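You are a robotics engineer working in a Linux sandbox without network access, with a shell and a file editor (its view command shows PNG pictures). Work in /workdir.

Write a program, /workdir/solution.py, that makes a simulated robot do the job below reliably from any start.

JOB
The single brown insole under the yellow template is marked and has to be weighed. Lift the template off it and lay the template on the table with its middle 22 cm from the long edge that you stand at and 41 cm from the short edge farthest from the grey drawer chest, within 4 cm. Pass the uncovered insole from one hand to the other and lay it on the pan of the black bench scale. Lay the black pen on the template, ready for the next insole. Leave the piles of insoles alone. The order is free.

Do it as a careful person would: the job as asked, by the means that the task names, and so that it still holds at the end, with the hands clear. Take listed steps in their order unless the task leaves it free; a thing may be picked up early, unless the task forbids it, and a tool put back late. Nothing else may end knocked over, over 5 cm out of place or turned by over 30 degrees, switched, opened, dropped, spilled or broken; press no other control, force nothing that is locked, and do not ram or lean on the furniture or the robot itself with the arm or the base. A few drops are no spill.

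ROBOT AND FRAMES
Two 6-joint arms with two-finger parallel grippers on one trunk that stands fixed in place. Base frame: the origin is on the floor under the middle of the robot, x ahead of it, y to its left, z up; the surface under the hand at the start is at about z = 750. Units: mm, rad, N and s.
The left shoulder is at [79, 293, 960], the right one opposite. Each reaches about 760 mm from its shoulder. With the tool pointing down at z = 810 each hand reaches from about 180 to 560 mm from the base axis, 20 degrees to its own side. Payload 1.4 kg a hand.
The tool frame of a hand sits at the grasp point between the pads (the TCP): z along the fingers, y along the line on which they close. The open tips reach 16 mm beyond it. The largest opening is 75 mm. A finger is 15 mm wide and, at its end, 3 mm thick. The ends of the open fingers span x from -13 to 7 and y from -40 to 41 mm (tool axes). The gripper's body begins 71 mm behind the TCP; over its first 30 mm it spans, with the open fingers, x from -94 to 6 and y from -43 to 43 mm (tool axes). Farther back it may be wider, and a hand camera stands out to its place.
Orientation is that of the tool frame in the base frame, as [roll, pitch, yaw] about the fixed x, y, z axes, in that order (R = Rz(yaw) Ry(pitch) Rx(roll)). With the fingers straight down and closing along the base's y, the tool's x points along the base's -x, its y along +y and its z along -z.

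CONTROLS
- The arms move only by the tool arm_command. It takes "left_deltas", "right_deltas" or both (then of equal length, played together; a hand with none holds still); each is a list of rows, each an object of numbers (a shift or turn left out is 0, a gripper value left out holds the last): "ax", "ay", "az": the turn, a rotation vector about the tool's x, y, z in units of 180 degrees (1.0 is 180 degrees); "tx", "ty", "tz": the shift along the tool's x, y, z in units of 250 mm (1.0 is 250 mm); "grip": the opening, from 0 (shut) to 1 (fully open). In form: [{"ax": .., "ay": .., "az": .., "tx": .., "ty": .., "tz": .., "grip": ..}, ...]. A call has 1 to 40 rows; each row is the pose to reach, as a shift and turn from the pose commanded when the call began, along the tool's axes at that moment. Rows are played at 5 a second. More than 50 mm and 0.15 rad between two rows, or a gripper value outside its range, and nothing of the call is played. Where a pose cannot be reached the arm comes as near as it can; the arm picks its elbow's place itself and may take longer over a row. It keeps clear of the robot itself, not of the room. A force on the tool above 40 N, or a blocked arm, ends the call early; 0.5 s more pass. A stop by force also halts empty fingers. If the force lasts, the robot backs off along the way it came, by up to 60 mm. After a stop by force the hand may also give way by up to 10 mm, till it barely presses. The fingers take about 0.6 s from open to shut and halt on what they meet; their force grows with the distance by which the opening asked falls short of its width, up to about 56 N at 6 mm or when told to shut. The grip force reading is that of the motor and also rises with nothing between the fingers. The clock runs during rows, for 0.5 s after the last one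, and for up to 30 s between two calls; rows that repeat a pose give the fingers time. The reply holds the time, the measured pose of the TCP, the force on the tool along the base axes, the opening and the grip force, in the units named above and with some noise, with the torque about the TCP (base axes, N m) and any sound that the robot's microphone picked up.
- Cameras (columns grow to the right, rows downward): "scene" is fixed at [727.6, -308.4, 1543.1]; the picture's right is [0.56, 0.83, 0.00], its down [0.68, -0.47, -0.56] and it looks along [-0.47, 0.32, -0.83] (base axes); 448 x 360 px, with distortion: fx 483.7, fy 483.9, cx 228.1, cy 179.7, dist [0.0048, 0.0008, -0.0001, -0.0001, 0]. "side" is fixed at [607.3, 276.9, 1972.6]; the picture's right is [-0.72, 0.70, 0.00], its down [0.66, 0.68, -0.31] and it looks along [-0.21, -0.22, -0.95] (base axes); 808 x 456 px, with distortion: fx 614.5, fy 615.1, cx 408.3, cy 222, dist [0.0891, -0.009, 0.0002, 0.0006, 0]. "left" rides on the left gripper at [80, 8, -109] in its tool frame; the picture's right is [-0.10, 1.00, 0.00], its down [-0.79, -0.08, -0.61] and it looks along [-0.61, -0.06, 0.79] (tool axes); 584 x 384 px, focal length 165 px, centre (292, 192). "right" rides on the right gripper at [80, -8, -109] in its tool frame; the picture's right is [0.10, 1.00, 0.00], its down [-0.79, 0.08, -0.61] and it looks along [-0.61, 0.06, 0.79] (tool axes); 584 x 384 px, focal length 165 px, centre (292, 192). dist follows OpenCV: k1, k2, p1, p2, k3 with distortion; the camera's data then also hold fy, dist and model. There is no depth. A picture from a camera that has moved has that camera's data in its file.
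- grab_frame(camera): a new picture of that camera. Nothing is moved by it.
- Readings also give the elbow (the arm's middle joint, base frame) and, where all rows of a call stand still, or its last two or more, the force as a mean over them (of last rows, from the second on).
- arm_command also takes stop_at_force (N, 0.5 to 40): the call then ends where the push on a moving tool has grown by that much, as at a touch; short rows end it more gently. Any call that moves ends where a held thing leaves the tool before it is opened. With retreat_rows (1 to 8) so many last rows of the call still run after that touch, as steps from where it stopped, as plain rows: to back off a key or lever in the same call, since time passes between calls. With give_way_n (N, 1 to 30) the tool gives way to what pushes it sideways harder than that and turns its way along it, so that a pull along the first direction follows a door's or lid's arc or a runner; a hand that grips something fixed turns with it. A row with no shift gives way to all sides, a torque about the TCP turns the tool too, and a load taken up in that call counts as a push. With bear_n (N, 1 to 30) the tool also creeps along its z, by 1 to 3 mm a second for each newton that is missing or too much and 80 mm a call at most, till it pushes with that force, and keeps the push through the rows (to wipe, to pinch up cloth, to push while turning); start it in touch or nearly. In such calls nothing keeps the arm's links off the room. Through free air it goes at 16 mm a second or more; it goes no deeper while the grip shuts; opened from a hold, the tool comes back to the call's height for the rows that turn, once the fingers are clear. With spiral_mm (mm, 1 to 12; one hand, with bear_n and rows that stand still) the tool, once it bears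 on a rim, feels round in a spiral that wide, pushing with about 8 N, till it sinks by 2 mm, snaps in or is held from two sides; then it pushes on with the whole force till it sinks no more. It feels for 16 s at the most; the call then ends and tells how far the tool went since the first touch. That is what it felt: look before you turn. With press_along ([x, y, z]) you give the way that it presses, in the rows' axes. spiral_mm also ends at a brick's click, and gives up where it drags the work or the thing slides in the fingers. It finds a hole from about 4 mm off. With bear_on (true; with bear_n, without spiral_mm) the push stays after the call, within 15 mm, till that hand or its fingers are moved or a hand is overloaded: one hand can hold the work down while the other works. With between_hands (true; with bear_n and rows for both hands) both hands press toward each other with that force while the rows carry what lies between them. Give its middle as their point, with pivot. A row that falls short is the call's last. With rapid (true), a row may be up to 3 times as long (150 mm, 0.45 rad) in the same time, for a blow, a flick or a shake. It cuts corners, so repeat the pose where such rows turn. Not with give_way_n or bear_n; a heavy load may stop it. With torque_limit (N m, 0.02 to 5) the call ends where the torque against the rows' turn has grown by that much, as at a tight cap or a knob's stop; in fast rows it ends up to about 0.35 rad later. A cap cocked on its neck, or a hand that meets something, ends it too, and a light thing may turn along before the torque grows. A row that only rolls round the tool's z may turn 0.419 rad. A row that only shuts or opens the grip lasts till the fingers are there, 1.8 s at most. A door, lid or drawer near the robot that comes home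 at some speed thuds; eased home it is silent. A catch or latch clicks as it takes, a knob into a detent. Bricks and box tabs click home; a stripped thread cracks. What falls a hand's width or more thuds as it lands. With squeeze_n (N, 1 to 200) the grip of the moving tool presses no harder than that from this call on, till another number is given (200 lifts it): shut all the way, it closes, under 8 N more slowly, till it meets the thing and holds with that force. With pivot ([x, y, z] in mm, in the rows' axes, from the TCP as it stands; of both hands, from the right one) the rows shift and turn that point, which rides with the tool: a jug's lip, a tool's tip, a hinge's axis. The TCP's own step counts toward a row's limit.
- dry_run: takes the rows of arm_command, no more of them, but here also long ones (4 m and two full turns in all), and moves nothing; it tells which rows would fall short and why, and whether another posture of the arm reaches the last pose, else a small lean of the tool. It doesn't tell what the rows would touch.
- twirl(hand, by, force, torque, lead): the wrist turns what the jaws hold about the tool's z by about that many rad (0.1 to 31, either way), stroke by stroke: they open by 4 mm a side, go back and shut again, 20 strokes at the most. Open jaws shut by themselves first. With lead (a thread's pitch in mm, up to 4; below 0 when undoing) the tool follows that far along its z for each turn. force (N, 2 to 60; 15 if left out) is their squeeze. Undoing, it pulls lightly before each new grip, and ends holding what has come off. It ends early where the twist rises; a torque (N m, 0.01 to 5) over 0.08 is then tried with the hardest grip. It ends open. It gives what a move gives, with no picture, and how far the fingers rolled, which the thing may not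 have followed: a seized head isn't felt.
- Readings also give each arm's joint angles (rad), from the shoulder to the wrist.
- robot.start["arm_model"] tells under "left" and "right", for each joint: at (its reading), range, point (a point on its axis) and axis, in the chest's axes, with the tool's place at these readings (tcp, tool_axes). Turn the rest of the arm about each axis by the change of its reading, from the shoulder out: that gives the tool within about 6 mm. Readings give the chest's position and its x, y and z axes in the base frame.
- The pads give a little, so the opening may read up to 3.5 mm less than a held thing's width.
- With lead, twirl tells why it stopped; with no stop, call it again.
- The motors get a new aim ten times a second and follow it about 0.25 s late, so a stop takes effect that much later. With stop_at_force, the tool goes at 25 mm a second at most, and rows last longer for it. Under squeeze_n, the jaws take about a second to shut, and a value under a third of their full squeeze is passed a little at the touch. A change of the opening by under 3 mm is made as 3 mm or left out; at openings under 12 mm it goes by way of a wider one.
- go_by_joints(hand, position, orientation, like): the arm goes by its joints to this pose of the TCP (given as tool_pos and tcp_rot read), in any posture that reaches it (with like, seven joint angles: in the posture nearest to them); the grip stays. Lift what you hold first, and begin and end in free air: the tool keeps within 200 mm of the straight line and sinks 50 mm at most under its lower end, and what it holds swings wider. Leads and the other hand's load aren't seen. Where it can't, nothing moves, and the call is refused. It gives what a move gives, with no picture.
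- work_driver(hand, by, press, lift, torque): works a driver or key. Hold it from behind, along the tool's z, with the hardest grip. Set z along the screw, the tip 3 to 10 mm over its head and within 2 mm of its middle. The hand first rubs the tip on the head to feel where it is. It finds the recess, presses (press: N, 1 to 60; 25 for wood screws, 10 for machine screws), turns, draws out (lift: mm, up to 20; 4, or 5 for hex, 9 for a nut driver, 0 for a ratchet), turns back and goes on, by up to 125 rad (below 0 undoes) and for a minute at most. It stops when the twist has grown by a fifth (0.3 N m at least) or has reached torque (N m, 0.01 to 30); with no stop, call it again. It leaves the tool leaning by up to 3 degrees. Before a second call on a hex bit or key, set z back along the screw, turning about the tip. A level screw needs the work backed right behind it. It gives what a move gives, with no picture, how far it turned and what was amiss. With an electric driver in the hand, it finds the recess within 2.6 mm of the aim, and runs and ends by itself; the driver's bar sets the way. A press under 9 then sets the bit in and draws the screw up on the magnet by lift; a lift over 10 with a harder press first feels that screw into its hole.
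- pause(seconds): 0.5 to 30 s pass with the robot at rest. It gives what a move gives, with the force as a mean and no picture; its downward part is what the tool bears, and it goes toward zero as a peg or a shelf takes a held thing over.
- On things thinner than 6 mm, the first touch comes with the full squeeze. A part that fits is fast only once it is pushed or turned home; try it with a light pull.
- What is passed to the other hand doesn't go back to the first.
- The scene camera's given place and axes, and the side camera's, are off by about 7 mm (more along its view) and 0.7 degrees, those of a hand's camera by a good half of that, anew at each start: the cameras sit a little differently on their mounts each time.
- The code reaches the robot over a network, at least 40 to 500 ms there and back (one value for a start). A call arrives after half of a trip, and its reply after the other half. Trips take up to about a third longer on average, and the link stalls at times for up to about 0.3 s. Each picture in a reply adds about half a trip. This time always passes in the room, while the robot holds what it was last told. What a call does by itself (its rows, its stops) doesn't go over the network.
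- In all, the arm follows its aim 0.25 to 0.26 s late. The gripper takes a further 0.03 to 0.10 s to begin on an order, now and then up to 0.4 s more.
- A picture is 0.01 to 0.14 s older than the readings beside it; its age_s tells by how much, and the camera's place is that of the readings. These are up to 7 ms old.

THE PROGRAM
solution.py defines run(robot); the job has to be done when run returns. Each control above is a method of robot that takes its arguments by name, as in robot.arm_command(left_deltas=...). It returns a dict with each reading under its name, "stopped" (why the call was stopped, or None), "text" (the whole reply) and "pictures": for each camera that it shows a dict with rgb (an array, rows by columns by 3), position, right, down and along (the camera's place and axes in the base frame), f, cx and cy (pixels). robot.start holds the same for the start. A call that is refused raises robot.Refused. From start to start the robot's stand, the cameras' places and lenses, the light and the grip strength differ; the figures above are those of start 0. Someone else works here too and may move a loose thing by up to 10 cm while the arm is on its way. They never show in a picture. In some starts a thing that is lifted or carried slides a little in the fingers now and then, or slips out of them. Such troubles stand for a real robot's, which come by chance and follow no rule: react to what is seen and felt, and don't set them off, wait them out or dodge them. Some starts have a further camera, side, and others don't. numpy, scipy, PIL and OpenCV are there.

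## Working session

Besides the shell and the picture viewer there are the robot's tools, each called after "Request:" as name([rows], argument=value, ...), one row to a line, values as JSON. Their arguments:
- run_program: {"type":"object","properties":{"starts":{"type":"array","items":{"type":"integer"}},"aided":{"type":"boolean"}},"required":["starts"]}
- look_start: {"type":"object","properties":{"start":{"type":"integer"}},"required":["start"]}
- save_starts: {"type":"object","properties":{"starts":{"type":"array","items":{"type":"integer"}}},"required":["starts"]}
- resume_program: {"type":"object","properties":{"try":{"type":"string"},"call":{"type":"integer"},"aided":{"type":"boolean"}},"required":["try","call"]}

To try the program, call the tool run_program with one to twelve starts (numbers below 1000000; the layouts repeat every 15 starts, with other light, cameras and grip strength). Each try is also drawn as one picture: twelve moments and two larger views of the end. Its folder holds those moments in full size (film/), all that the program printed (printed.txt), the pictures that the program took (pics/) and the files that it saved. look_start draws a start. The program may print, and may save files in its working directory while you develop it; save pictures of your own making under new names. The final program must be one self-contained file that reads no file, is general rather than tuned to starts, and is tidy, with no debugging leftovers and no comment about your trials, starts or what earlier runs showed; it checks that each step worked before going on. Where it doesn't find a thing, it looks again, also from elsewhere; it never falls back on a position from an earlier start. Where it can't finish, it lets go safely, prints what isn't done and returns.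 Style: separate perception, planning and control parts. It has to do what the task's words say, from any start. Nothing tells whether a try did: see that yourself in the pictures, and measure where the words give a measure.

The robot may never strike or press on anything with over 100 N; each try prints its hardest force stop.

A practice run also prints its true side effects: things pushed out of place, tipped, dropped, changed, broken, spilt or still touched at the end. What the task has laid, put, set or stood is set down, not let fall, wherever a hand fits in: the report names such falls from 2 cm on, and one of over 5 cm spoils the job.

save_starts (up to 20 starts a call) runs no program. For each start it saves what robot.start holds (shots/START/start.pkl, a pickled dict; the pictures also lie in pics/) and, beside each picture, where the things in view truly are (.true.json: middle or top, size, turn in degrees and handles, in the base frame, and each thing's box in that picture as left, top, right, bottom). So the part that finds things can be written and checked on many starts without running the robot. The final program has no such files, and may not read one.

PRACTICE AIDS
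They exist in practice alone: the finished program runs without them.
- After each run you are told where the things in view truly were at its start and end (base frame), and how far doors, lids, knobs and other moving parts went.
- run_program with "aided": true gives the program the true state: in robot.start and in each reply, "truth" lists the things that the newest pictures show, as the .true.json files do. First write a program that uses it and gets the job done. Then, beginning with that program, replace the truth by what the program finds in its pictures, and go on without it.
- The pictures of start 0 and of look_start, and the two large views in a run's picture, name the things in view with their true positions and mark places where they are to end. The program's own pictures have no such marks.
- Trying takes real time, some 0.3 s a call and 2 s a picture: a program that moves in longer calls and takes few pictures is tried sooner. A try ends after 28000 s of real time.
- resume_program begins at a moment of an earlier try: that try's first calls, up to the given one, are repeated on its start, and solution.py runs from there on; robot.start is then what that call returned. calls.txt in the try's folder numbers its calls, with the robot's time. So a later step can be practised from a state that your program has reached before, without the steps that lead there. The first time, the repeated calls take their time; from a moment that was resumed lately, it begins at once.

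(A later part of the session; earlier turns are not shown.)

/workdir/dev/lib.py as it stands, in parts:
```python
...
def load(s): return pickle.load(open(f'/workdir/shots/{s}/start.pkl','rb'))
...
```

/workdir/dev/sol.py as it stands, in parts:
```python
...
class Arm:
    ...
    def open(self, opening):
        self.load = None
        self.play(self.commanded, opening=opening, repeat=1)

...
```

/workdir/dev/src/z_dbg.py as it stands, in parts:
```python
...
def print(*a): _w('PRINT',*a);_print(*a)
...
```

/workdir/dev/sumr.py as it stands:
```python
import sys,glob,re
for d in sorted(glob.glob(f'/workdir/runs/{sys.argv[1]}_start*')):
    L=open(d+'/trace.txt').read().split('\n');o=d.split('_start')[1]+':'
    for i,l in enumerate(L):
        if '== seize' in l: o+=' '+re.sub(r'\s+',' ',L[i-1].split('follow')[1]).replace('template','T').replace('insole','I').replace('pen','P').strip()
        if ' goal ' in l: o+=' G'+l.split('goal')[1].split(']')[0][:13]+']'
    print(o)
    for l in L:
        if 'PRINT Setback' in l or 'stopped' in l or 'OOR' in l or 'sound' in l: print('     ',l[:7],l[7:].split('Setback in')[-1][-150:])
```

Request:
run_program(starts=[110,111,112,113,114,115,116,117,118,119])

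```text
start 110: the program ran to its end; ended at 259 s after 212 calls; force stops 0; side effects: none; picture: runs/023_start110/film.png
truly, at the start (base frame, mm): left marking template middle [572.0, 169.0, 759.0], turned -45.0 degrees; table marking spot top [552.0, -14.0, 750.0], turned -135.0 degrees; right insole middle [580.0, 170.0, 756.0], turned -45.0 degrees; bench scale pan top [451.0, -154.0, 768.0], turned -135.0 degrees; pen middle [376.0, 59.0, 755.0], turned -108.0 degrees; bench scale tare button middle [339.0, -119.0, 769.0], slid to -0.0 (shut 0.0, open 2.0); bench scale middle [438.0, -141.0, 759.0], turned -135.0 degrees; left insole middle [681.0, 267.0, 791.0], turned -45.0 degrees; left insole middle [679.0, 273.0, 785.0], turned -45.0 degrees; left insole middle [690.0, 285.0, 780.0], turned -46.0 degrees; left insole middle [695.0, 301.0, 774.0], turned -49.0 degrees; marked left insole middle [344.0, -408.0, 805.0], turned 136.0 degrees; marked left insole middle [344.0, -418.0, 818.0], turned 132.0 degrees; left insole middle [699.0, 314.0, 767.0], turned -51.0 degrees; marked left insole middle [346.0, -425.0, 824.0], turned 131.0 degrees; marked left insole middle [349.0, -422.0, 812.0], turned 132.0 degrees
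truly, at the end (base frame, mm): left marking template middle [536.0, 19.0, 755.0], turned -47.0 degrees; table marking spot top [552.0, -14.0, 750.0], turned -135.0 degrees; right insole middle [440.0, -159.0, 773.0], turned -135.0 degrees; bench scale pan top [451.0, -154.0, 768.0], turned -135.0 degrees; pen middle [544.0, 15.0, 764.0], turned -47.0 degrees; marked left insole middle [346.0, -425.0, 824.0], turned 131.0 degrees; marked left insole middle [344.0, -418.0, 818.0], turned 132.0 degrees; marked left insole middle [349.0, -422.0, 812.0], turned 132.0 degrees; marked left insole middle [344.0, -408.0, 805.0], turned 136.0 degrees; marked left insole middle [356.0, -416.0, 799.0], turned 135.0 degrees; marked left insole middle [354.0, -411.0, 793.0], turned 136.0 degrees; marked left insole middle [363.0, -415.0, 787.0], turned 138.0 degrees; marked left insole middle [371.0, -414.0, 781.0], turned 138.0 degrees; marked left insole middle [365.0, -411.0, 775.0], turned 136.0 degrees; marked left insole middle [359.0, -396.0, 768.0], turned 137.0 degrees; marked left insole middle [371.0, -405.0, 761.0], turned 142.0 degrees
truly, parts that move: bench scale tare button slides from 0 (shut) to 2 (open) mm: -0 at the start, -0 to -0 on the way, -0 at the end
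Done: laying the template at its place on the table
Done: passing the insole from hand to hand onto the scale
Done: laying the pen on the template

start 111: the program ran to its end; ended at 184 s after 175 calls; force stops 0; side effects: none; picture: runs/023_start111/film.png
truly, at the start (base frame, mm): left marking template middle [501.0, 98.0, 759.0], turned -45.0 degrees; table marking spot top [481.0, -85.0, 750.0], turned -135.0 degrees; right insole middle [510.0, 99.0, 756.0], turned -45.0 degrees; bench scale pan top [380.0, -225.0, 768.0], turned -135.0 degrees; pen middle [305.0, -11.0, 755.0], turned -108.0 degrees; bench scale middle [368.0, -212.0, 759.0], turned -135.0 degrees; bench scale tare button middle [268.0, -190.0, 769.0], slid to -0.0 (shut 0.0, open 2.0); paper slip middle [541.0, -272.0, 751.0], its own corners [[532.0, -228.0, 750.0], [497.0, -264.0, 750.0], [549.0, -316.0, 750.0], [585.0, -281.0, 750.0]], 100% lying open; wedge insole middle [643.0, -206.0, 835.0], turned -148.0 degrees; wedge insole middle [636.0, -194.0, 812.0], turned -147.0 degrees; wedge insole middle [645.0, -217.0, 842.0], turned -148.0 degrees; wedge insole middle [642.0, -209.0, 828.0], turned -145.0 degrees; wedge insole middle [642.0, -198.0, 820.0], turned -146.0 degrees; wedge insole middle [632.0, -182.0, 790.0], turned -145.0 degrees; wedge insole middle [638.0, -186.0, 797.0], turned -146.0 degrees; wedge insole middle [640.0, -194.0, 805.0], turned -143.0 degrees
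truly, at the end (base frame, mm): left marking template middle [468.0, -43.0, 755.0], turned -45.0 degrees; table marking spot top [481.0, -85.0, 750.0], turned -135.0 degrees; right insole middle [379.0, -227.0, 773.0], turned -136.0 degrees; bench scale pan top [380.0, -225.0, 768.0], turned -135.0 degrees; pen middle [478.0, -49.0, 764.0], turned -45.0 degrees; marked left insole middle [275.0, -495.0, 824.0], turned 131.0 degrees; marked left insole middle [273.0, -489.0, 818.0], turned 132.0 degrees; marked left insole middle [279.0, -492.0, 812.0], turned 132.0 degrees; marked left insole middle [273.0, -479.0, 805.0], turned 136.0 degrees; marked left insole middle [285.0, -487.0, 799.0], turned 135.0 degrees; marked left insole middle [283.0, -482.0, 793.0], turned 136.0 degrees; marked left insole middle [292.0, -486.0, 787.0], turned 138.0 degrees; marked left insole middle [300.0, -485.0, 781.0], turned 138.0 degrees; marked left insole middle [294.0, -482.0, 775.0], turned 136.0 degrees; marked left insole middle [288.0, -467.0, 768.0], turned 137.0 degrees; marked left insole middle [300.0, -476.0, 761.0], turned 142.0 degrees
truly, parts that move: bench scale tare button slides from 0 (shut) to 2 (open) mm: -0 at the start, -0 to -0 on the way, -0 at the end
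Done: laying the template at its place on the table
Done: passing the insole from hand to hand onto the scale
Done: laying the pen on the template

start 112: the program ran to its end; ended at 244 s after 206 calls; force stops 0; side effects: none; picture: runs/023_start112/film.png
truly, at the start (base frame, mm): left marking template middle [607.0, 205.0, 759.0], turned -45.0 degrees; table marking spot top [587.0, 21.0, 750.0], turned -135.0 degrees; right insole middle [616.0, 206.0, 756.0], turned -45.0 degrees; bench scale pan top [487.0, -119.0, 768.0], turned -135.0 degrees; pen middle [412.0, 95.0, 755.0], turned -108.0 degrees; bench scale tare button middle [374.0, -84.0, 769.0], slid to -0.0 (shut 0.0, open 2.0); bench scale middle [474.0, -106.0, 759.0], turned -135.0 degrees; marked left insole middle [379.0, -373.0, 805.0], turned 136.0 degrees; marked left insole middle [379.0, -383.0, 818.0], turned 132.0 degrees; marked left insole middle [381.0, -389.0, 824.0], turned 131.0 degrees; marked left insole middle [385.0, -386.0, 812.0], turned 132.0 degrees; marked left insole middle [389.0, -376.0, 793.0], turned 136.0 degrees; marked left insole middle [391.0, -381.0, 799.0], turned 135.0 degrees; marked left insole middle [395.0, -361.0, 768.0], turned 137.0 degrees; marked left insole middle [398.0, -380.0, 787.0], turned 138.0 degrees; marked left insole middle [400.0, -376.0, 775.0], turned 136.0 degrees
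truly, at the end (base frame, mm): left marking template middle [580.0, 48.0, 755.0], turned -46.0 degrees; table marking spot top [587.0, 21.0, 750.0], turned -135.0 degrees; right insole middle [489.0, -125.0, 773.0], turned -135.0 degrees; bench scale pan top [486.0, -120.0, 768.0], turned -134.0 degrees; pen middle [588.0, 41.0, 764.0], turned -46.0 degrees; marked left insole middle [381.0, -389.0, 824.0], turned 131.0 degrees; marked left insole middle [379.0, -383.0, 818.0], turned 132.0 degrees; marked left insole middle [385.0, -386.0, 812.0], turned 132.0 degrees; marked left insole middle [379.0, -373.0, 805.0], turned 136.0 degrees; marked left insole middle [391.0, -381.0, 799.0], turned 135.0 degrees; marked left insole middle [389.0, -376.0, 793.0], turned 136.0 degrees; marked left insole middle [398.0, -380.0, 787.0], turned 138.0 degrees; marked left insole middle [406.0, -379.0, 781.0], turned 138.0 degrees; marked left insole middle [400.0, -376.0, 775.0], turned 136.0 degrees; marked left insole middle [395.0, -361.0, 768.0], turned 137.0 degrees; marked left insole middle [406.0, -370.0, 761.0], turned 142.0 degrees
truly, parts that move: bench scale tare button slides from 0 (shut) to 2 (open) mm: -0 at the start, -0 to -0 on the way, -0 at the end
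Done: laying the template at its place on the table
Done: passing the insole from hand to hand onto the scale
Done: laying the pen on the template

start 113: the program ran to its end; ended at 240 s after 217 calls; force stops 0; side effects: none; picture: runs/023_start113/film.png
truly, at the start (base frame, mm): left marking template middle [608.0, 63.0, 759.0], turned -45.0 degrees; table marking spot top [587.0, -120.0, 750.0], turned -135.0 degrees; right insole middle [616.0, 64.0, 756.0], turned -45.0 degrees; bench scale pan top [486.0, -260.0, 768.0], turned -135.0 degrees; pen middle [412.0, -47.0, 755.0], turned -108.0 degrees; bench scale tare button middle [374.0, -226.0, 769.0], slid to -0.0 (shut 0.0, open 2.0); bench scale middle [474.0, -247.0, 759.0], turned -135.0 degrees; left insole middle [717.0, 161.0, 791.0], turned -45.0 degrees; left insole middle [714.0, 167.0, 785.0], turned -45.0 degrees; left insole middle [725.0, 179.0, 780.0], turned -47.0 degrees; left insole middle [730.0, 195.0, 774.0], turned -49.0 degrees; marked left insole middle [379.0, -514.0, 805.0], turned 136.0 degrees; marked left insole middle [379.0, -524.0, 818.0], turned 132.0 degrees; left insole middle [735.0, 208.0, 767.0], turned -51.0 degrees; marked left insole middle [381.0, -531.0, 824.0], turned 131.0 degrees; marked left insole middle [385.0, -528.0, 812.0], turned 132.0 degrees
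truly, at the end (base frame, mm): left marking template middle [579.0, -90.0, 755.0], turned -45.0 degrees; table marking spot top [587.0, -120.0, 750.0], turned -135.0 degrees; right insole middle [486.0, -259.0, 773.0], turned -139.0 degrees; bench scale pan top [486.0, -260.0, 768.0], turned -135.0 degrees; pen middle [598.0, -100.0, 764.0], turned 150.0 degrees; marked left insole middle [379.0, -524.0, 818.0], turned 132.0 degrees; marked left insole middle [381.0, -531.0, 824.0], turned 131.0 degrees; marked left insole middle [379.0, -514.0, 805.0], turned 136.0 degrees; marked left insole middle [385.0, -528.0, 812.0], turned 132.0 degrees; marked left insole middle [391.0, -522.0, 799.0], turned 135.0 degrees; marked left insole middle [389.0, -517.0, 793.0], turned 136.0 degrees; marked left insole middle [398.0, -521.0, 787.0], turned 138.0 degrees; marked left insole middle [394.0, -502.0, 768.0], turned 137.0 degrees; marked left insole middle [406.0, -520.0, 781.0], turned 138.0 degrees; marked left insole middle [400.0, -517.0, 775.0], turned 136.0 degrees; bench scale tare button middle [374.0, -226.0, 769.0], slid to -0.0 (shut 0.0, open 2.0)
truly, parts that move: bench scale tare button slides from 0 (shut) to 2 (open) mm: -0 at the start, -0 to -0 on the way, -0 at the end
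Done: laying the template at its place on the table
Done: passing the insole from hand to hand onto the scale
Done: laying the pen on the template

start 114: the program ran to its end; ended at 268 s after 234 calls; force stops 0; side effects: none; picture: runs/023_start114/film.png
truly, at the start (base frame, mm): left marking template middle [537.0, 134.0, 759.0], turned -45.0 degrees; table marking spot top [516.0, -49.0, 750.0], turned -135.0 degrees; right insole middle [545.0, 135.0, 756.0], turned -45.0 degrees; bench scale pan top [416.0, -189.0, 768.0], turned -135.0 degrees; pen middle [341.0, 24.0, 755.0], turned -108.0 degrees; bench scale tare button middle [303.0, -155.0, 769.0], slid to -0.0 (shut 0.0, open 2.0); bench scale middle [403.0, -177.0, 759.0], turned -135.0 degrees; left insole middle [646.0, 232.0, 791.0], turned -45.0 degrees; left insole middle [643.0, 238.0, 785.0], turned -45.0 degrees; left insole middle [654.0, 250.0, 780.0], turned -46.0 degrees; left insole middle [659.0, 266.0, 774.0], turned -49.0 degrees; left insole middle [664.0, 278.0, 767.0], turned -51.0 degrees; left insole middle [669.0, 289.0, 761.0], turned -51.0 degrees; left insole middle [672.0, 297.0, 755.0], turned -52.0 degrees; marked left insole middle [308.0, -443.0, 805.0], turned 136.0 degrees; marked left insole middle [309.0, -454.0, 818.0], turned 132.0 degrees
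truly, at the end (base frame, mm): left marking template middle [513.0, -12.0, 755.0], turned -45.0 degrees; table marking spot top [516.0, -49.0, 750.0], turned -135.0 degrees; right insole middle [409.0, -191.0, 773.0], turned -137.0 degrees; bench scale pan top [416.0, -189.0, 768.0], turned -135.0 degrees; pen middle [525.0, -21.0, 764.0], turned -44.0 degrees; marked left insole middle [311.0, -460.0, 824.0], turned 131.0 degrees; marked left insole middle [309.0, -454.0, 818.0], turned 132.0 degrees; marked left insole middle [314.0, -457.0, 812.0], turned 132.0 degrees; marked left insole middle [308.0, -443.0, 805.0], turned 136.0 degrees; marked left insole middle [321.0, -452.0, 799.0], turned 135.0 degrees; marked left insole middle [319.0, -447.0, 793.0], turned 136.0 degrees; marked left insole middle [327.0, -450.0, 787.0], turned 138.0 degrees; marked left insole middle [335.0, -449.0, 781.0], turned 138.0 degrees; marked left insole middle [330.0, -446.0, 775.0], turned 136.0 degrees; marked left insole middle [324.0, -432.0, 768.0], turned 137.0 degrees; marked left insole middle [336.0, -441.0, 761.0], turned 142.0 degrees
truly, parts that move: bench scale tare button slides from 0 (shut) to 2 (open) mm: -0 at the start, -0 to -0 on the way, -0 at the end
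Setback in passing the insole from hand to hand onto the scale: the insole has moved.
Done: laying the template at its place on the table
Done: passing the insole from hand to hand onto the scale
Done: laying the pen on the template

start 115: the program ran to its end; ended at 399 s after 413 calls; force stops 0; side effects: none; picture: runs/023_start115/film.png
truly, at the start (base frame, mm): left marking template middle [572.0, 98.0, 759.0], turned -45.0 degrees; table marking spot top [552.0, -85.0, 750.0], turned -135.0 degrees; right insole middle [580.0, 99.0, 756.0], turned -45.0 degrees; bench scale pan top [451.0, -225.0, 768.0], turned -135.0 degrees; pen middle [376.0, -11.0, 755.0], turned -108.0 degrees; bench scale tare button middle [339.0, -190.0, 769.0], slid to -0.0 (shut 0.0, open 2.0); bench scale middle [438.0, -212.0, 759.0], turned -135.0 degrees; paper slip middle [612.0, -272.0, 751.0], its own corners [[603.0, -228.0, 750.0], [568.0, -264.0, 750.0], [620.0, -316.0, 750.0], [655.0, -281.0, 750.0]], 100% lying open; left insole middle [681.0, 197.0, 791.0], turned -45.0 degrees; left insole middle [679.0, 202.0, 785.0], turned -45.0 degrees; left insole middle [690.0, 214.0, 780.0], turned -47.0 degrees; marked left insole middle [344.0, -479.0, 805.0], turned 136.0 degrees; marked left insole middle [359.0, -467.0, 768.0], turned 137.0 degrees; marked left insole middle [344.0, -489.0, 818.0], turned 132.0 degrees; marked left insole middle [354.0, -482.0, 793.0], turned 136.0 degrees; left insole middle [695.0, 230.0, 774.0], turned -49.0 degrees
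truly, at the end (base frame, mm): left marking template middle [548.0, -61.0, 755.0], turned -46.0 degrees; table marking spot top [552.0, -85.0, 750.0], turned -135.0 degrees; right insole middle [589.0, 116.0, 756.0], turned -47.0 degrees; bench scale pan top [451.0, -225.0, 768.0], turned -135.0 degrees; pen middle [556.0, -67.0, 764.0], turned -46.0 degrees; marked left insole middle [346.0, -495.0, 824.0], turned 131.0 degrees; marked left insole middle [344.0, -489.0, 818.0], turned 132.0 degrees; marked left insole middle [344.0, -479.0, 805.0], turned 136.0 degrees; marked left insole middle [349.0, -492.0, 812.0], turned 132.0 degrees; marked left insole middle [356.0, -487.0, 799.0], turned 135.0 degrees; marked left insole middle [354.0, -482.0, 793.0], turned 136.0 degrees; marked left insole middle [362.0, -486.0, 787.0], turned 138.0 degrees; marked left insole middle [370.0, -485.0, 781.0], turned 138.0 degrees; marked left insole middle [359.0, -467.0, 768.0], turned 137.0 degrees; marked left insole middle [365.0, -482.0, 775.0], turned 136.0 degrees; marked left insole middle [371.0, -476.0, 761.0], turned 142.0 degrees
truly, parts that move: bench scale tare button slides from 0 (shut) to 2 (open) mm: -0 at the start, -0 to -0 on the way, -0 at the end
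Setback in passing the insole from hand to hand onto the scale: the right hand does not see the insole in the left.
Setback in passing the insole from hand to hand onto the scale: the insole has moved.
Setback in passing the insole from hand to hand onto the scale: the right hand does not see the insole in the left.
Setback in passing the insole from hand to hand onto the scale: the insole has moved.
Setback in passing the insole from hand to hand onto the scale: the right hand does not see the insole in the left.
Setback in passing the insole from hand to hand onto the scale: the insole has moved.
Setback in passing the insole from hand to hand onto the scale: the right hand does not see the insole in the left.
Setback in passing the insole from hand to hand onto the scale: the right hand does not see the insole in the left.
Done: laying the template at its place on the table
NOT done: passing the insole from hand to hand onto the scale
Done: laying the pen on the template

start 116: the program ran to its end; ended at 201 s after 209 calls; force stops 0; side effects: none; picture: runs/023_start116/film.png
truly, at the start (base frame, mm): left marking template middle [572.0, 169.0, 759.0], turned -45.0 degrees; table marking spot top [552.0, -14.0, 750.0], turned -135.0 degrees; right insole middle [580.0, 170.0, 756.0], turned -45.0 degrees; bench scale pan top [451.0, -154.0, 768.0], turned -135.0 degrees; pen middle [376.0, 59.0, 755.0], turned -108.0 degrees; bench scale tare button middle [339.0, -119.0, 769.0], slid to -0.0 (shut 0.0, open 2.0); bench scale middle [438.0, -141.0, 759.0], turned -135.0 degrees; marked left insole middle [344.0, -408.0, 805.0], turned 136.0 degrees; marked left insole middle [344.0, -418.0, 818.0], turned 132.0 degrees;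 marked left insole middle [346.0, -425.0, 824.0], turned 131.0 degrees; marked left insole middle [349.0, -422.0, 812.0], turned 132.0 degrees; marked left insole middle [354.0, -411.0, 793.0], turned 136.0 degrees; marked left insole middle [359.0, -396.0, 768.0], turned 137.0 degrees; marked left insole middle [356.0, -416.0, 799.0], turned 135.0 degrees; marked left insole middle [363.0, -415.0, 787.0], turned 138.0 degrees; marked left insole middle [365.0, -411.0, 775.0], turned 136.0 degrees
truly, at the end (base frame, mm): left marking template middle [530.0, 11.0, 755.0], turned -47.0 degrees; table marking spot top [552.0, -14.0, 750.0], turned -135.0 degrees; right insole middle [467.0, -160.0, 773.0], turned -135.0 degrees; bench scale pan top [451.0, -154.0, 768.0], turned -135.0 degrees; pen middle [541.0, 2.0, 764.0], turned -47.0 degrees; marked left insole middle [346.0, -425.0, 824.0], turned 131.0 degrees; marked left insole middle [344.0, -418.0, 818.0], turned 132.0 degrees; marked left insole middle [349.0, -422.0, 812.0], turned 132.0 degrees; marked left insole middle [344.0, -408.0, 805.0], turned 136.0 degrees; marked left insole middle [356.0, -416.0, 799.0], turned 135.0 degrees; marked left insole middle [354.0, -411.0, 793.0], turned 136.0 degrees; marked left insole middle [363.0, -415.0, 787.0], turned 138.0 degrees; marked left insole middle [371.0, -414.0, 781.0], turned 138.0 degrees; marked left insole middle [365.0, -411.0, 775.0], turned 136.0 degrees; marked left insole middle [359.0, -396.0, 768.0], turned 137.0 degrees; marked left insole middle [371.0, -405.0, 761.0], turned 142.0 degrees
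truly, parts that move: bench scale tare button slides from 0 (shut) to 2 (open) mm: -0 at the start, -0 to -0 on the way, -0 at the end
Done: laying the template at its place on the table
Done: passing the insole from hand to hand onto the scale
Done: laying the pen on the template

start 117: the program ran to its end; ended at 277 s after 255 calls; force stops 0; side effects: none; picture: runs/023_start117/film.png
truly, at the start (base frame, mm): left marking template middle [572.0, 99.0, 759.0], turned -45.0 degrees; table marking spot top [552.0, -85.0, 750.0], turned -135.0 degrees; right insole middle [580.0, 100.0, 756.0], turned -45.0 degrees; bench scale pan top [451.0, -225.0, 768.0], turned -135.0 degrees; pen middle [376.0, -11.0, 755.0], turned -108.0 degrees; bench scale tare button middle [339.0, -190.0, 769.0], slid to -0.0 (shut 0.0, open 2.0); bench scale middle [438.0, -212.0, 759.0], turned -135.0 degrees; marked left insole middle [344.0, -479.0, 805.0], turned 136.0 degrees; marked left insole middle [344.0, -489.0, 818.0], turned 132.0 degrees; marked left insole middle [346.0, -495.0, 824.0], turned 131.0 degrees; marked left insole middle [349.0, -492.0, 812.0], turned 132.0 degrees; marked left insole middle [354.0, -482.0, 793.0], turned 136.0 degrees; marked left insole middle [356.0, -487.0, 799.0], turned 135.0 degrees; marked left insole middle [359.0, -467.0, 768.0], turned 137.0 degrees; marked left insole middle [363.0, -486.0, 787.0], turned 138.0 degrees; marked left insole middle [371.0, -485.0, 781.0], turned 138.0 degrees
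truly, at the end (base frame, mm): left marking template middle [527.0, -49.0, 755.0], turned -47.0 degrees; table marking spot top [552.0, -85.0, 750.0], turned -135.0 degrees; right insole middle [435.0, -226.0, 773.0], turned -137.0 degrees; bench scale pan top [451.0, -225.0, 768.0], turned -135.0 degrees; pen middle [542.0, -56.0, 764.0], turned -47.0 degrees; marked left insole middle [346.0, -495.0, 824.0], turned 131.0 degrees; marked left insole middle [344.0, -489.0, 818.0], turned 132.0 degrees; marked left insole middle [344.0, -479.0, 805.0], turned 136.0 degrees; marked left insole middle [349.0, -492.0, 812.0], turned 132.0 degrees; marked left insole middle [356.0, -487.0, 799.0], turned 135.0 degrees; marked left insole middle [354.0, -482.0, 793.0], turned 136.0 degrees; marked left insole middle [363.0, -486.0, 787.0], turned 138.0 degrees; marked left insole middle [371.0, -485.0, 781.0], turned 138.0 degrees; marked left insole middle [359.0, -467.0, 768.0], turned 137.0 degrees; marked left insole middle [365.0, -482.0, 775.0], turned 136.0 degrees; marked left insole middle [371.0, -476.0, 761.0], turned 142.0 degrees
truly, parts that move: bench scale tare button slides from 0 (shut) to 2 (open) mm: -0 at the start, -0 to -0 on the way, -0 at the end
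Setback in passing the insole from hand to hand onto the scale: the insole has moved.
Done: laying the template at its place on the table
Done: passing the insole from hand to hand onto the scale
Done: laying the pen on the template

start 118: the program ran to its end; ended at 255 s after 251 calls; force stops 0; side effects: none; picture: runs/023_start118/film.png
truly, at the start (base frame, mm): left marking template middle [572.0, 169.0, 759.0], turned -45.0 degrees; table marking spot top [552.0, -14.0, 750.0], turned -135.0 degrees; right insole middle [580.0, 170.0, 756.0], turned -45.0 degrees; bench scale pan top [451.0, -154.0, 768.0], turned -135.0 degrees; pen middle [376.0, 59.0, 755.0], turned -108.0 degrees; bench scale tare button middle [339.0, -120.0, 769.0], slid to -0.0 (shut 0.0, open 2.0); bench scale middle [438.0, -141.0, 759.0], turned -135.0 degrees; marked left insole middle [344.0, -408.0, 805.0], turned 136.0 degrees; marked left insole middle [344.0, -418.0, 818.0], turned 132.0 degrees; marked left insole middle [359.0, -396.0, 768.0], turned 137.0 degrees; marked left insole middle [346.0, -425.0, 824.0], turned 131.0 degrees; marked left insole middle [354.0, -411.0, 793.0], turned 136.0 degrees; marked left insole middle [349.0, -422.0, 812.0], turned 132.0 degrees; marked left insole middle [356.0, -416.0, 799.0], turned 135.0 degrees; marked left insole middle [362.0, -415.0, 787.0], turned 138.0 degrees; marked left insole middle [365.0, -411.0, 775.0], turned 136.0 degrees
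truly, at the end (base frame, mm): left marking template middle [552.0, 8.0, 755.0], turned -46.0 degrees; table marking spot top [552.0, -14.0, 750.0], turned -135.0 degrees; right insole middle [453.0, -150.0, 773.0], turned -136.0 degrees; bench scale pan top [451.0, -154.0, 768.0], turned -135.0 degrees; pen middle [558.0, 3.0, 764.0], turned -46.0 degrees; marked left insole middle [346.0, -425.0, 824.0], turned 131.0 degrees; marked left insole middle [344.0, -418.0, 818.0], turned 132.0 degrees; marked left insole middle [349.0, -422.0, 812.0], turned 132.0 degrees; marked left insole middle [344.0, -408.0, 805.0], turned 136.0 degrees; marked left insole middle [356.0, -416.0, 799.0], turned 135.0 degrees; marked left insole middle [354.0, -411.0, 793.0], turned 136.0 degrees; marked left insole middle [362.0, -415.0, 787.0], turned 138.0 degrees; marked left insole middle [370.0, -414.0, 781.0], turned 138.0 degrees; marked left insole middle [365.0, -411.0, 775.0], turned 136.0 degrees; marked left insole middle [359.0, -396.0, 768.0], turned 137.0 degrees; marked left insole middle [371.0, -406.0, 761.0], turned 142.0 degrees
truly, parts that move: bench scale tare button slides from 0 (shut) to 2 (open) mm: -0 at the start, -0 to -0 on the way, -0 at the end
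Done: laying the template at its place on the table
Done: passing the insole from hand to hand onto the scale
Done: laying the pen on the template

start 119: the program ran to its end; ended at 241 s after 201 calls; force stops 0; side effects: none; picture: runs/023_start119/film.png
truly, at the start (base frame, mm): left marking template middle [572.0, 169.0, 759.0], turned -45.0 degrees; table marking spot top [552.0, -14.0, 750.0], turned -135.0 degrees; right insole middle [580.0, 170.0, 756.0], turned -45.0 degrees; bench scale pan top [451.0, -154.0, 768.0], turned -135.0 degrees; pen middle [376.0, 59.0, 755.0], turned -108.0 degrees; bench scale tare button middle [339.0, -120.0, 769.0], slid to -0.0 (shut 0.0, open 2.0); bench scale middle [438.0, -141.0, 759.0], turned -135.0 degrees; left insole middle [681.0, 267.0, 791.0], turned -45.0 degrees; left insole middle [679.0, 273.0, 785.0], turned -45.0 degrees; marked left insole middle [344.0, -408.0, 805.0], turned 136.0 degrees; marked left insole middle [344.0, -418.0, 818.0], turned 132.0 degrees; marked left insole middle [359.0, -396.0, 768.0], turned 137.0 degrees; left insole middle [690.0, 285.0, 780.0], turned -47.0 degrees; paper slip middle [612.0, -202.0, 751.0], its own corners [[603.0, -158.0, 750.0], [568.0, -193.0, 750.0], [620.0, -245.0, 750.0], [655.0, -210.0, 750.0]], 100% lying open; marked left insole middle [354.0, -411.0, 793.0], turned 136.0 degrees; marked left insole middle [346.0, -425.0, 824.0], turned 131.0 degrees
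truly, at the end (base frame, mm): left marking template middle [545.0, 19.0, 755.0], turned -47.0 degrees; table marking spot top [552.0, -14.0, 750.0], turned -135.0 degrees; right insole middle [455.0, -154.0, 773.0], turned -137.0 degrees; bench scale pan top [451.0, -154.0, 768.0], turned -135.0 degrees; pen middle [559.0, 13.0, 764.0], turned -46.0 degrees; marked left insole middle [346.0, -425.0, 824.0], turned 131.0 degrees; marked left insole middle [344.0, -418.0, 818.0], turned 132.0 degrees; marked left insole middle [349.0, -422.0, 812.0], turned 132.0 degrees; marked left insole middle [344.0, -408.0, 805.0], turned 136.0 degrees; marked left insole middle [356.0, -416.0, 799.0], turned 135.0 degrees; marked left insole middle [354.0, -411.0, 793.0], turned 136.0 degrees; marked left insole middle [362.0, -415.0, 787.0], turned 138.0 degrees; marked left insole middle [370.0, -414.0, 781.0], turned 138.0 degrees; marked left insole middle [365.0, -411.0, 775.0], turned 136.0 degrees; marked left insole middle [359.0, -396.0, 768.0], turned 137.0 degrees; marked left insole middle [371.0, -406.0, 761.0], turned 142.0 degrees
truly, parts that move: bench scale tare button slides from 0 (shut) to 2 (open) mm: -0 at the start, -0 to -0 on the way, -0 at the end
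Done: laying the template at its place on the table
Done: passing the insole from hand to hand onto the scale
Done: laying the pen on the template
```

```bash
cd /workdir; python3 dev/sumr.py 023 | cut -c1-220; awk '/hand_over/{f=1} f' runs/023_start115/trace.txt | grep -v " mv " | head -70 | cut -c1-170
```

```text
110: G [532.6  11.9] T [-17.4 5. 2.2] I [-77.3 0.3 -2.3] I [-1.5 -3.9 -6.1] P [-1.7 2.2 -5.3]
111: G [464.7 -48. ] T [-22.3 2.7 3. ] I [-76.7 -0.7 -2.1] I [-1.9 -4.5 -9.4] P [ 4.8 0.5 -5.3]
112: G [576.  52. 7] T [-21.5 5. 2.1] I [-76.3 0.6 -3.1] I [-3.2 -4.3 -6.4] P [ 0.3 -0.1 -7. ]
113: G [576.8 -82.9] T [-16.7 5.1 2.5] I [-78.1 -0.6 -2.9] I [-1.1 -3.7 -9. ] P [-1.5 2.5 -6.1]
114: G [508.7 -16.7] T [-21.8 1.9 2. ] I [-77.6 -1.6 -2.9] I [-3.3 -3. -4.6] P [ 4.4 -0.4 -6.6]
        73.1   passing the insole from hand to hand onto the scale: the insole has moved.
115: G [544.3 -55.3] T [-21.8 2.8 2.7] I [-78.5 -1.8 -2.6] I [-75.9 0.1 -2.5] I [-77.5 -0.3 -2.5] I [-78.2 0.1 -2.6] I [-77.3 0.2 -2.6] P [-0. 0. -4.8]
        98.7   passing the insole from hand to hand onto the scale: the right hand does not see the insole in the left.
       126.8   passing the insole from hand to hand onto the scale: the insole has moved.
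       156.2   passing the insole from hand to hand onto the scale: the right hand does not see the insole in the left.
       186.7   passing the insole from hand to hand onto the scale: the insole has moved.
       219.9   passing the insole from hand to hand onto the scale: the right hand does not see the insole in the left.
       249.8   passing the insole from hand to hand onto the scale: the insole has moved.
       278.7   passing the insole from hand to hand onto the scale: the right hand does not see the insole in the left.
       324.9   passing the insole from hand to hand onto the scale: the right hand does not see the insole in the left.
116: G [531.2  14.4] T [-18.5 3.4 1.4] I [-76.7 -1.9 -3.6] I [-4.1 -5.8 -8.2] P [-2.3 -3.1 -7.7]
117: G [525.3 -57.7] T [-19.2 3.4 2.9] I [-77.6 -0.6 -2.6] I [-3.8 -5.3 -7.7] P [-1.5 2.6 -3.8]
        74.2   passing the insole from hand to hand onto the scale: the insole has moved.
118: G [549.8  16.5] T [-21.3 4.3 2.3] I [-78.1 -0.9 -2.8] I [-3.4 -1.6 -2.7] P [-2.2 -2.5 -3.5]
119: G [544.8  20.8] T [-21.4 1.5 2.3] I [-77.2 -0.8 -3. ] I [-2.6 -5.3 -6.9] P [-0.2 1.8 -6.9]
  90.8 == hand_over
  90.8 spot [514.7  36.1 781.7] [  0.    0.  -89.5]
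  90.8 == carry
  93.8   fit 23 insole 0.92 w0.72 [517.   36.3 781.8] [  1.8   2.5 -90.2]
  93.8  load insole [-80.3  -0.6  -1. ] [ 0.3  0.6 -0.8] 44.6 14.0
  98.7   search 24 insole
  98.7   fit 24 insole 0.12 w0.71 [512.7  48.9 799.5] [ -4.    5.2 -91.1]
  98.7 PRINT Setback in passing the insole from hand to hand onto the scale: the right hand does not see the insole in the left.
  98.7 == recover
 105.7 == set_down
 115.2 touch True [528.4 157.7 743.7]
 120.7 == pick_insole
 121.9   mount 0.84 [-2.  -1.4 -0.2]
 121.9   search 25 insole 0.62 [543.3 135. ] -45; 0.51 [667.3 207. ] -48; 0.50 [581.3 101. ] -42;
 121.9   fit 25 insole 1.00 w1.00 [561.9 114.4 731.4] [ -1.1   4.7 -44.1]
 121.9 plan left -77 0.0 42 [561.9 114.4 731.4] [  0.    0.  -44.1]
 121.9 crowd 0.00 0.00 0
 121.9 crowd 0.00 0.00 0
 121.9 == lift
 126.8   fit 26 insole 0.49 w1.00 [565.4 123.6 747.1] [  2.5   0.8 -46. ]
 126.8 PRINT Setback in passing the insole from hand to hand onto the scale: the insole has moved.
 126.8 == recover
 129.5 == pick_insole
 130.8   mount 0.91 [-2.  -1.4 -0. ]
 130.8   search 27 insole 0.83 [573.9 114.4] -45; 0.44 [645.9  44.4] 138; 0.44 [537.9 150.4] -48;
 130.8   fit 27 insole 1.00 w1.00 [578.7 109.4 746.3] [  0.2   1.9 -44.2]
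 130.8 plan left -77 0.0 42 [578.7 109.4 746.3] [  0.    0.  -44.2]
 130.8 crowd 0.00 0.00 0
 130.8 crowd 0.00 0.00 0
 130.8 == lift
 133.1   fit 28 insole 1.00 w1.00 [583.2 109.4 744.5] [ -1.1   2.  -43.7]
 133.1  follow insole [-81.7  -6.   40.9]
 134.8   fit 29 insole 1.00 w1.00 [584.3 108.2 743.9] [ -1.    2.  -43.6]
 134.8  follow insole [-78.7  -2.5  13.7]
 135.7   fit 30 insole 1.00 w1.00 [585.  108.5 744.1] [ -1.    1.9 -43.7]
 135.7  follow insole [-78.2  -1.6   5.7]
 141.4 touch True [530.3 160.3 743.4]
 141.4   fit 31 insole 1.00 w1.00 [585.  108.2 743.6] [ -0.9   1.9 -43.7]
 141.4  follow insole [-75.9   0.1  -2.5]
 141.4 == seize
 148.3   fit 32 insole 0.99 w0.70 [588.7 109.2 771.8] [ -2.4   6.5 -42.8]
 148.3  load insole [-74.7  -0.6  -1.3] [ 1.4 -5.4 -1. ] 44.8 13.4
 148.3 == hand_over
 148.3 spot [514.7  36.1 781.6] [  0.    0.  -89.5]
 148.3 == carry
 151.2   fit 33 insole 0.82 w0.70 [517.   35.6 783.4] [ -1.3   2.  -89.1]
 151.2  load insole [-74.4  -0.6  -1.6] [ 2.2 -5.5 -1.7] 44.3 14.9
 156.2   search 34 insole
 156.2   fit 34 insole 0.12 w0.70 [490.9  48.3 796.8] [  2.1   3.9 -77.7]
 156.2 PRINT Setback in passing the insole from hand to hand onto the scale: the right hand does not see the insole in the left.
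 156.2 == recover
 164.0 == set_down
 177.3 touch True [533.6 158.9 743.6]
 182.8 == pick_insole
 184.2   mount 0.84 [-1.8 -1.3 -0.5]
 184.2   search 35 insole 0.65 [551.8 133.9] -45; 0.51 [677.8 201.9] -48; 0.49 [587.8  97.9] -42;
 184.2   fit 35 insole 1.00 w1.00 [566.9 115.2 735.5] [ -1.2   4.2 -45.3]
 184.2 plan left -77 0.0 42 [566.9 115.2 735.5] [  0.    0.  -45.3]
 184.2 crowd 0.00 0.00 0
 184.2 crowd 0.00 0.00 0
 184.2 == lift
 186.7   fit 36 insole 0.49 w1.00 [567.8 125.8 747. ] [  3.6   0.8 -47.4]
 186.7 PRINT Setback in passing the insole from hand to hand onto the scale: the insole has moved.
 186.7 == recover
 189.3 == pick_insole
 190.5   mount 0.91 [-1.9 -1.4 -0.1]
 190.5   search 37 insole 0.82 [574.9 117.2] -45; 0.44 [644.9  47.2] 138; 0.43 [540.9 155.2] -45;
 190.5   fit 37 insole 1.00 w1.00 [580.  111.9 746.7] [  0.2   1.9 -45.4]
 190.5 plan left -77 0.0 42 [580.  111.9 746.7] [  0.    0.  -45.4]
 190.5 crowd 0.00 0.00 0
```

```bash
cd /workdir; cat dev/vp.py; python3 dev/vp.py 023_start115 2 1 0 0 584 384 23 24 25 26
```

```text
import sys,pickle,cv2,numpy as np
sys.path.insert(0,'/workdir/dev')
from sol import *
def getview(P,i):
    cam,p,r,mounts,tr=P[i];v=View(p);v.n=i;v.cam=cam;v.r=r;v.truth=tr
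    if cam in('left','right'):
        v.tool=v.camera@inv(nominal_mount(cam));v.camera=v.tool@P[min(i+1,len(P)-1)][3][cam=='right'];mask_gripper(v,v.tool,r[cam+'_opening'])
    return v
def runlog(run):
    import glob
    return pickle.load(open(glob.glob(f'/workdir/runs/{run}*/log.pkl')[0],'rb'))
TH=dict(template=TEMPLATE,insole=INSOLE,pen=PEN,scale=SCALE)
if __name__=='__main__':
    # vp.py run cols scale x0 y0 x1 y1 idx...
    L,P=runlog(sys.argv[1]);cols,sc=int(sys.argv[2]),float(sys.argv[3]);x0,y0,x1,y1=map(int,sys.argv[4:8]);ims=[]
    for i in map(int,sys.argv[8:]):
        v=getview(P,i);im=cv2.resize(P[i][1]['rgb'][:,:,::-1],None,fx=sc,fy=sc,interpolation=cv2.INTER_CUBIC)
        for l in L:
            if l[1]==i:
                v.camera=l[3];pts,px,_,_=TH[l[2]].outline.silhouette(v,l[5]@np.diag([1,l[7],1,1]))
                for u in px: cv2.circle(im,tuple(np.round(((u+.5)*sc-.5)*16).astype(int)),12,(0,255,0) if l[6]>.6 else (0,0,255),-1,cv2.LINE_AA,4)
        out=np.zeros((int((y1-y0)*sc),int((x1-x0)*sc),3),np.uint8);c=im[int(y0*sc):,int(x0*sc):][:out.shape[0],:out.shape[1]];out[:c.shape[0],:c.shape[1]]=c
        cv2.putText(out,f'{i} {v.cam}',(4,14),0,.5,(0,255,255));ims.append(out)
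    while len(ims)%cols: ims.append(ims[0]*0)
    cv2.imwrite('/workdir/dev/out/t.png',np.vstack([np.hstack(ims[i:i+cols]) for i in range(0,len(ims),cols)]))
```

View /workdir/dev/out/t.png

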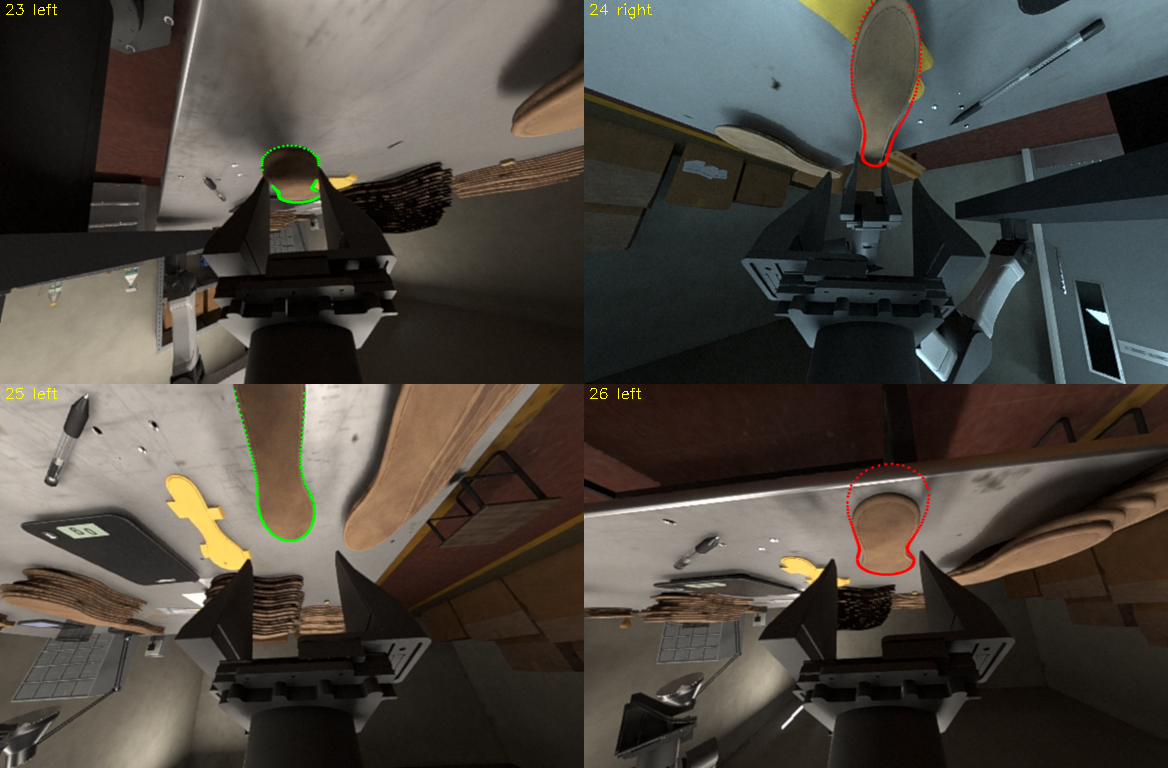

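```bash
cd /workdir/dev; cat > t20.py <<'E'
import glob,pickle,numpy as np,cv2
np.set_printoptions(precision=2,suppress=True,linewidth=200)
def old(rgb):
    rgb=rgb.astype(np.float32);high,low=rgb.max(-1),rgb.min(-1)
    grey=(low>80)&(high<250)&(high-low<0.17*high)
    if grey.sum()<500: return np.ones(3),0,0
    return np.median(rgb[grey]/rgb[grey].mean(-1,keepdims=True),axis=0),grey.mean(),np.median(rgb[grey])
def new(rgb):
    p=cv2.blur(rgb,(3,3))[::3,::3].reshape(-1,3).astype(np.float32)
    p=p[(p.min(1)>np.percentile(p.min(1),70))&(p.max(1)<250)]
    t=p/p.mean(1,keepdims=True);c=np.ones(3)
    for w in (0.3,0.15,0.08,0.05):
        k=np.linalg.norm(t-c,axis=1)<w
        if k.sum()>20: c=np.median(t[k],0)
    return c,k.mean(),np.median(p[k])
for d in sorted(glob.glob('/workdir/runs/023*')+glob.glob('/workdir/runs/01[45]*')):
    L,P=pickle.load(open(d+'/log.pkl','rb'));o=d[-12:]
    for cam in('left','right','scene','side'):
        ims=[p[1]['rgb'] for p in P if p[0]==cam]
        if not ims: continue
        a=[old(i) for i in ims];b=[new(i) for i in ims]
        A=np.array([x[0] for x in a]);B=np.array([x[0] for x in b])
        o+=f' |{cam[:2]} {np.median(B,0)} sd {B.std(0).max():.2f} d {abs(A-B).max():.2f} lv {min(x[2] for x in b):.0f}-{max(x[2] for x in b):.0f}'
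    print(o)
E
python3 t20.py
```

```text
014_start101 |le [1.01 1.   0.99] sd 0.00 d 0.00 lv 134-189 |ri [1.02 1.   0.98] sd 0.00 d 0.00 lv 157-157 |sc [1.05 1.   0.95] sd 0.00 d 0.00 lv 168-168 |si [1.04 0.99 0.97] sd 0.00 d 0.00 lv 169-169
014_start102 |le [1.02 1.01 0.97] sd 0.00 d 0.01 lv 117-171 |ri [1.06 1.   0.94] sd 0.00 d 0.00 lv 124-150 |sc [1.02 1.01 0.97] sd 0.00 d 0.00 lv 165-165 |si [1.   1.01 0.99] sd 0.00 d 0.00 lv 139-139
014_start103 |le [1.   0.99 1.01] sd 0.00 d 0.01 lv 108-168 |ri [1.02 1.   0.98] sd 0.01 d 0.00 lv 104-129 |sc [0.96 1.01 1.03] sd 0.00 d 0.00 lv 154-160 |si [1.02 0.99 0.98] sd 0.00 d 0.00 lv 181-184
014_start104 |le [1.01 0.99 1.  ] sd 0.00 d 0.01 lv 135-184 |ri [1.04 0.98 0.97] sd 0.00 d 0.00 lv 114-153 |sc [1.04 0.99 0.97] sd 0.00 d 0.00 lv 177-177 |si [1.02 0.99 0.98] sd 0.00 d 0.00 lv 197-197
014_start105 |le [1.03 0.99 0.97] sd 0.00 d 0.00 lv 124-187 |ri [1.04 0.99 0.97] sd 0.00 d 0.00 lv 121-159 |sc [1.03 1.   0.97] sd 0.00 d 0.00 lv 144-144 |si [1.02 1.   0.97] sd 0.00 d 0.00 lv 185-185
014_start106 |le [0.98 0.99 1.02] sd 0.00 d 0.01 lv 120-182 |ri [1.02 1.01 0.97] sd 0.00 d 0.00 lv 120-148 |sc [1.02 1.   0.98] sd 0.00 d 0.00 lv 153-153 |si [0.99 1.   1.01] sd 0.00 d 0.00 lv 166-166
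015_start101 |le [1.01 1.   0.99] sd 0.00 d 0.01 lv 132-186 |ri [1.02 1.   0.98] sd 0.00 d 0.00 lv 122-168 |sc [1.05 1.   0.95] sd 0.00 d 0.00 lv 167-169 |si [1.04 0.99 0.97] sd 0.00 d 0.00 lv 167-169
015_start107 |le [1.02 1.   0.99] sd 0.00 d 0.01 lv 116-167 |ri [1.02 0.98 1.  ] sd 0.00 d 0.00 lv 108-147 |sc [1.02 0.99 0.99] sd 0.00 d 0.00 lv 149-151 |si [1.04 0.99 0.97] sd 0.00 d 0.00 lv 145-153
015_start108 |le [0.99 1.   1.01] sd 0.00 d 0.02 lv 161-209 |ri [0.96 1.   1.04] sd 0.00 d 0.00 lv 162-191 |sc [0.97 1.01 1.01] sd 0.00 d 0.00 lv 170-176 |si [0.99 1.   1.01] sd 0.00 d 0.00 lv 176-178
015_start109 |le [1.04 1.01 0.95] sd 0.00 d 0.00 lv 119-172 |ri [1.06 1.   0.94] sd 0.00 d 0.00 lv 121-155 |sc [1.05 1.   0.95] sd 0.00 d 0.00 lv 150-155 |si [1.02 1.01 0.97] sd 0.00 d 0.00 lv 192-196
023_start110 |le [1.05 0.99 0.96] sd 0.00 d 0.00 lv 174-220 |ri [1.05 0.99 0.95] sd 0.00 d 0.00 lv 123-154 |sc [1.05 1.01 0.94] sd 0.00 d 0.00 lv 154-159 |si [1.05 0.99 0.96] sd 0.00 d 0.00 lv 184-191
023_start111 |le [1.02 1.   0.98] sd 0.00 d 0.01 lv 122-180 |ri [1.06 1.   0.95] sd 0.00 d 0.00 lv 109-143 |sc [1.03 1.   0.97] sd 0.00 d 0.00 lv 154-156 |si [1.04 1.   0.96] sd 0.00 d 0.00 lv 167-171
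023_start112 |le [1. 1. 1.] sd 0.00 d 0.03 lv 140-191 |ri [1.   1.01 0.99] sd 0.00 d 0.00 lv 127-166 |sc [1. 1. 1.] sd 0.00 d 0.00 lv 163-165 |si [1.   0.99 1.01] sd 0.00 d 0.00 lv 164-166
023_start113 |le [1.01 1.   0.99] sd 0.00 d 0.00 lv 120-162 |ri [1.03 1.   0.97] sd 0.00 d 0.00 lv 110-156 |sc [1.04 1.   0.96] sd 0.00 d 0.00 lv 167-169 |si [1.02 1.   0.97] sd 0.00 d 0.00 lv 170-174
023_start114 |le [1.04 1.01 0.95] sd 0.00 d 0.00 lv 123-178 |ri [1.04 1.02 0.94] sd 0.00 d 0.00 lv 144-161 |sc [1.04 1.01 0.94] sd 0.00 d 0.00 lv 153-154 |si [0.99 1.02 0.99] sd 0.00 d 0.00 lv 169-175
023_start115 |le [1.05 1.   0.94] sd 0.00 d 0.00 lv 118-172 |ri [0.85 1.04 1.11] sd 0.00 d 0.21 lv 115-151 |sc [1.05 1.   0.94] sd 0.00 d 0.00 lv 157-160 |si [1.02 1.02 0.96] sd 0.00 d 0.00 lv 169-170
023_start116 |le [1.04 1.   0.95] sd 0.00 d 0.00 lv 105-161 |ri [1.07 1.   0.93] sd 0.00 d 0.00 lv 131-170 |sc [1.05 1.   0.95] sd 0.00 d 0.00 lv 167-175 |si [1.05 1.01 0.94] sd 0.00 d 0.00 lv 170-173
023_start117 |le [1.03 1.   0.97] sd 0.00 d 0.01 lv 148-200 |ri [1.   1.01 0.99] sd 0.00 d 0.00 lv 126-157 |sc [1.03 1.   0.97] sd 0.00 d 0.00 lv 162-166 |si [1.01 1.   0.99] sd 0.00 d 0.00 lv 190-191
023_start118 |le [1.02 1.01 0.97] sd 0.00 d 0.01 lv 120-171 |ri [1.04 1.01 0.95] sd 0.00 d 0.00 lv 102-148 |sc [1.01 1.02 0.97] sd 0.00 d 0.00 lv 155-159 |si [1.03 1.01 0.97] sd 0.00 d 0.00 lv 173-180
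023_start119 |le [1.04 0.99 0.96] sd 0.00 d 0.00 lv 138-193 |ri [1.04 0.99 0.97] sd 0.00 d 0.00 lv 126-169 |sc [1.02 1.   0.98] sd 0.00 d 0.00 lv 170-173 |si [1.05 0.99 0.96] sd 0.00 d 0.00 lv 167-168
```

Request:
save_starts(starts=[1000,1001,1002,1003,1004,1005,1006,1007,1008,1009,1010,1011,1012,1013,1014,1015,1016,1017,1018,1019])

```text
shots/1000: start.pkl, pics/000_scene.true.json, pics/000_right.true.json, pics/000_left.true.json, pics/000_side.true.json
shots/1001: start.pkl, pics/000_scene.true.json, pics/000_right.true.json, pics/000_left.true.json, pics/000_side.true.json
shots/1002: start.pkl, pics/000_scene.true.json, pics/000_right.true.json, pics/000_left.true.json, pics/000_side.true.json
shots/1003: start.pkl, pics/000_scene.true.json, pics/000_right.true.json, pics/000_left.true.json, pics/000_side.true.json
shots/1004: start.pkl, pics/000_scene.true.json, pics/000_right.true.json, pics/000_left.true.json, pics/000_side.true.json
shots/1005: start.pkl, pics/000_scene.true.json, pics/000_right.true.json, pics/000_left.true.json, pics/000_side.true.json
shots/1006: start.pkl, pics/000_scene.true.json, pics/000_right.true.json, pics/000_left.true.json, pics/000_side.true.json
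shots/1007: start.pkl, pics/000_scene.true.json, pics/000_right.true.json, pics/000_left.true.json, pics/000_side.true.json
shots/1008: start.pkl, pics/000_scene.true.json, pics/000_right.true.json, pics/000_left.true.json, pics/000_side.true.json
shots/1009: start.pkl, pics/000_scene.true.json, pics/000_right.true.json, pics/000_left.true.json, pics/000_side.true.json
shots/1010: start.pkl, pics/000_scene.true.json, pics/000_right.true.json, pics/000_left.true.json, pics/000_side.true.json
shots/1011: start.pkl, pics/000_scene.true.json, pics/000_right.true.json, pics/000_left.true.json, pics/000_side.true.json
shots/1012: start.pkl, pics/000_scene.true.json, pics/000_right.true.json, pics/000_left.true.json, pics/000_side.true.json
shots/1013: start.pkl, pics/000_scene.true.json, pics/000_right.true.json, pics/000_left.true.json, pics/000_side.true.json
shots/1014: start.pkl, pics/000_scene.true.json, pics/000_right.true.json, pics/000_left.true.json, pics/000_side.true.json
shots/1015: start.pkl, pics/000_scene.true.json, pics/000_right.true.json, pics/000_left.true.json, pics/000_side.true.json
shots/1016: start.pkl, pics/000_scene.true.json, pics/000_right.true.json, pics/000_left.true.json, pics/000_side.true.json
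shots/1017: start.pkl, pics/000_scene.true.json, pics/000_right.true.json, pics/000_left.true.json, pics/000_side.true.json
shots/1018: start.pkl, pics/000_scene.true.json, pics/000_right.true.json, pics/000_left.true.json, pics/000_side.true.json
shots/1019: start.pkl, pics/000_scene.true.json, pics/000_right.true.json, pics/000_left.true.json, pics/000_side.true.json
```

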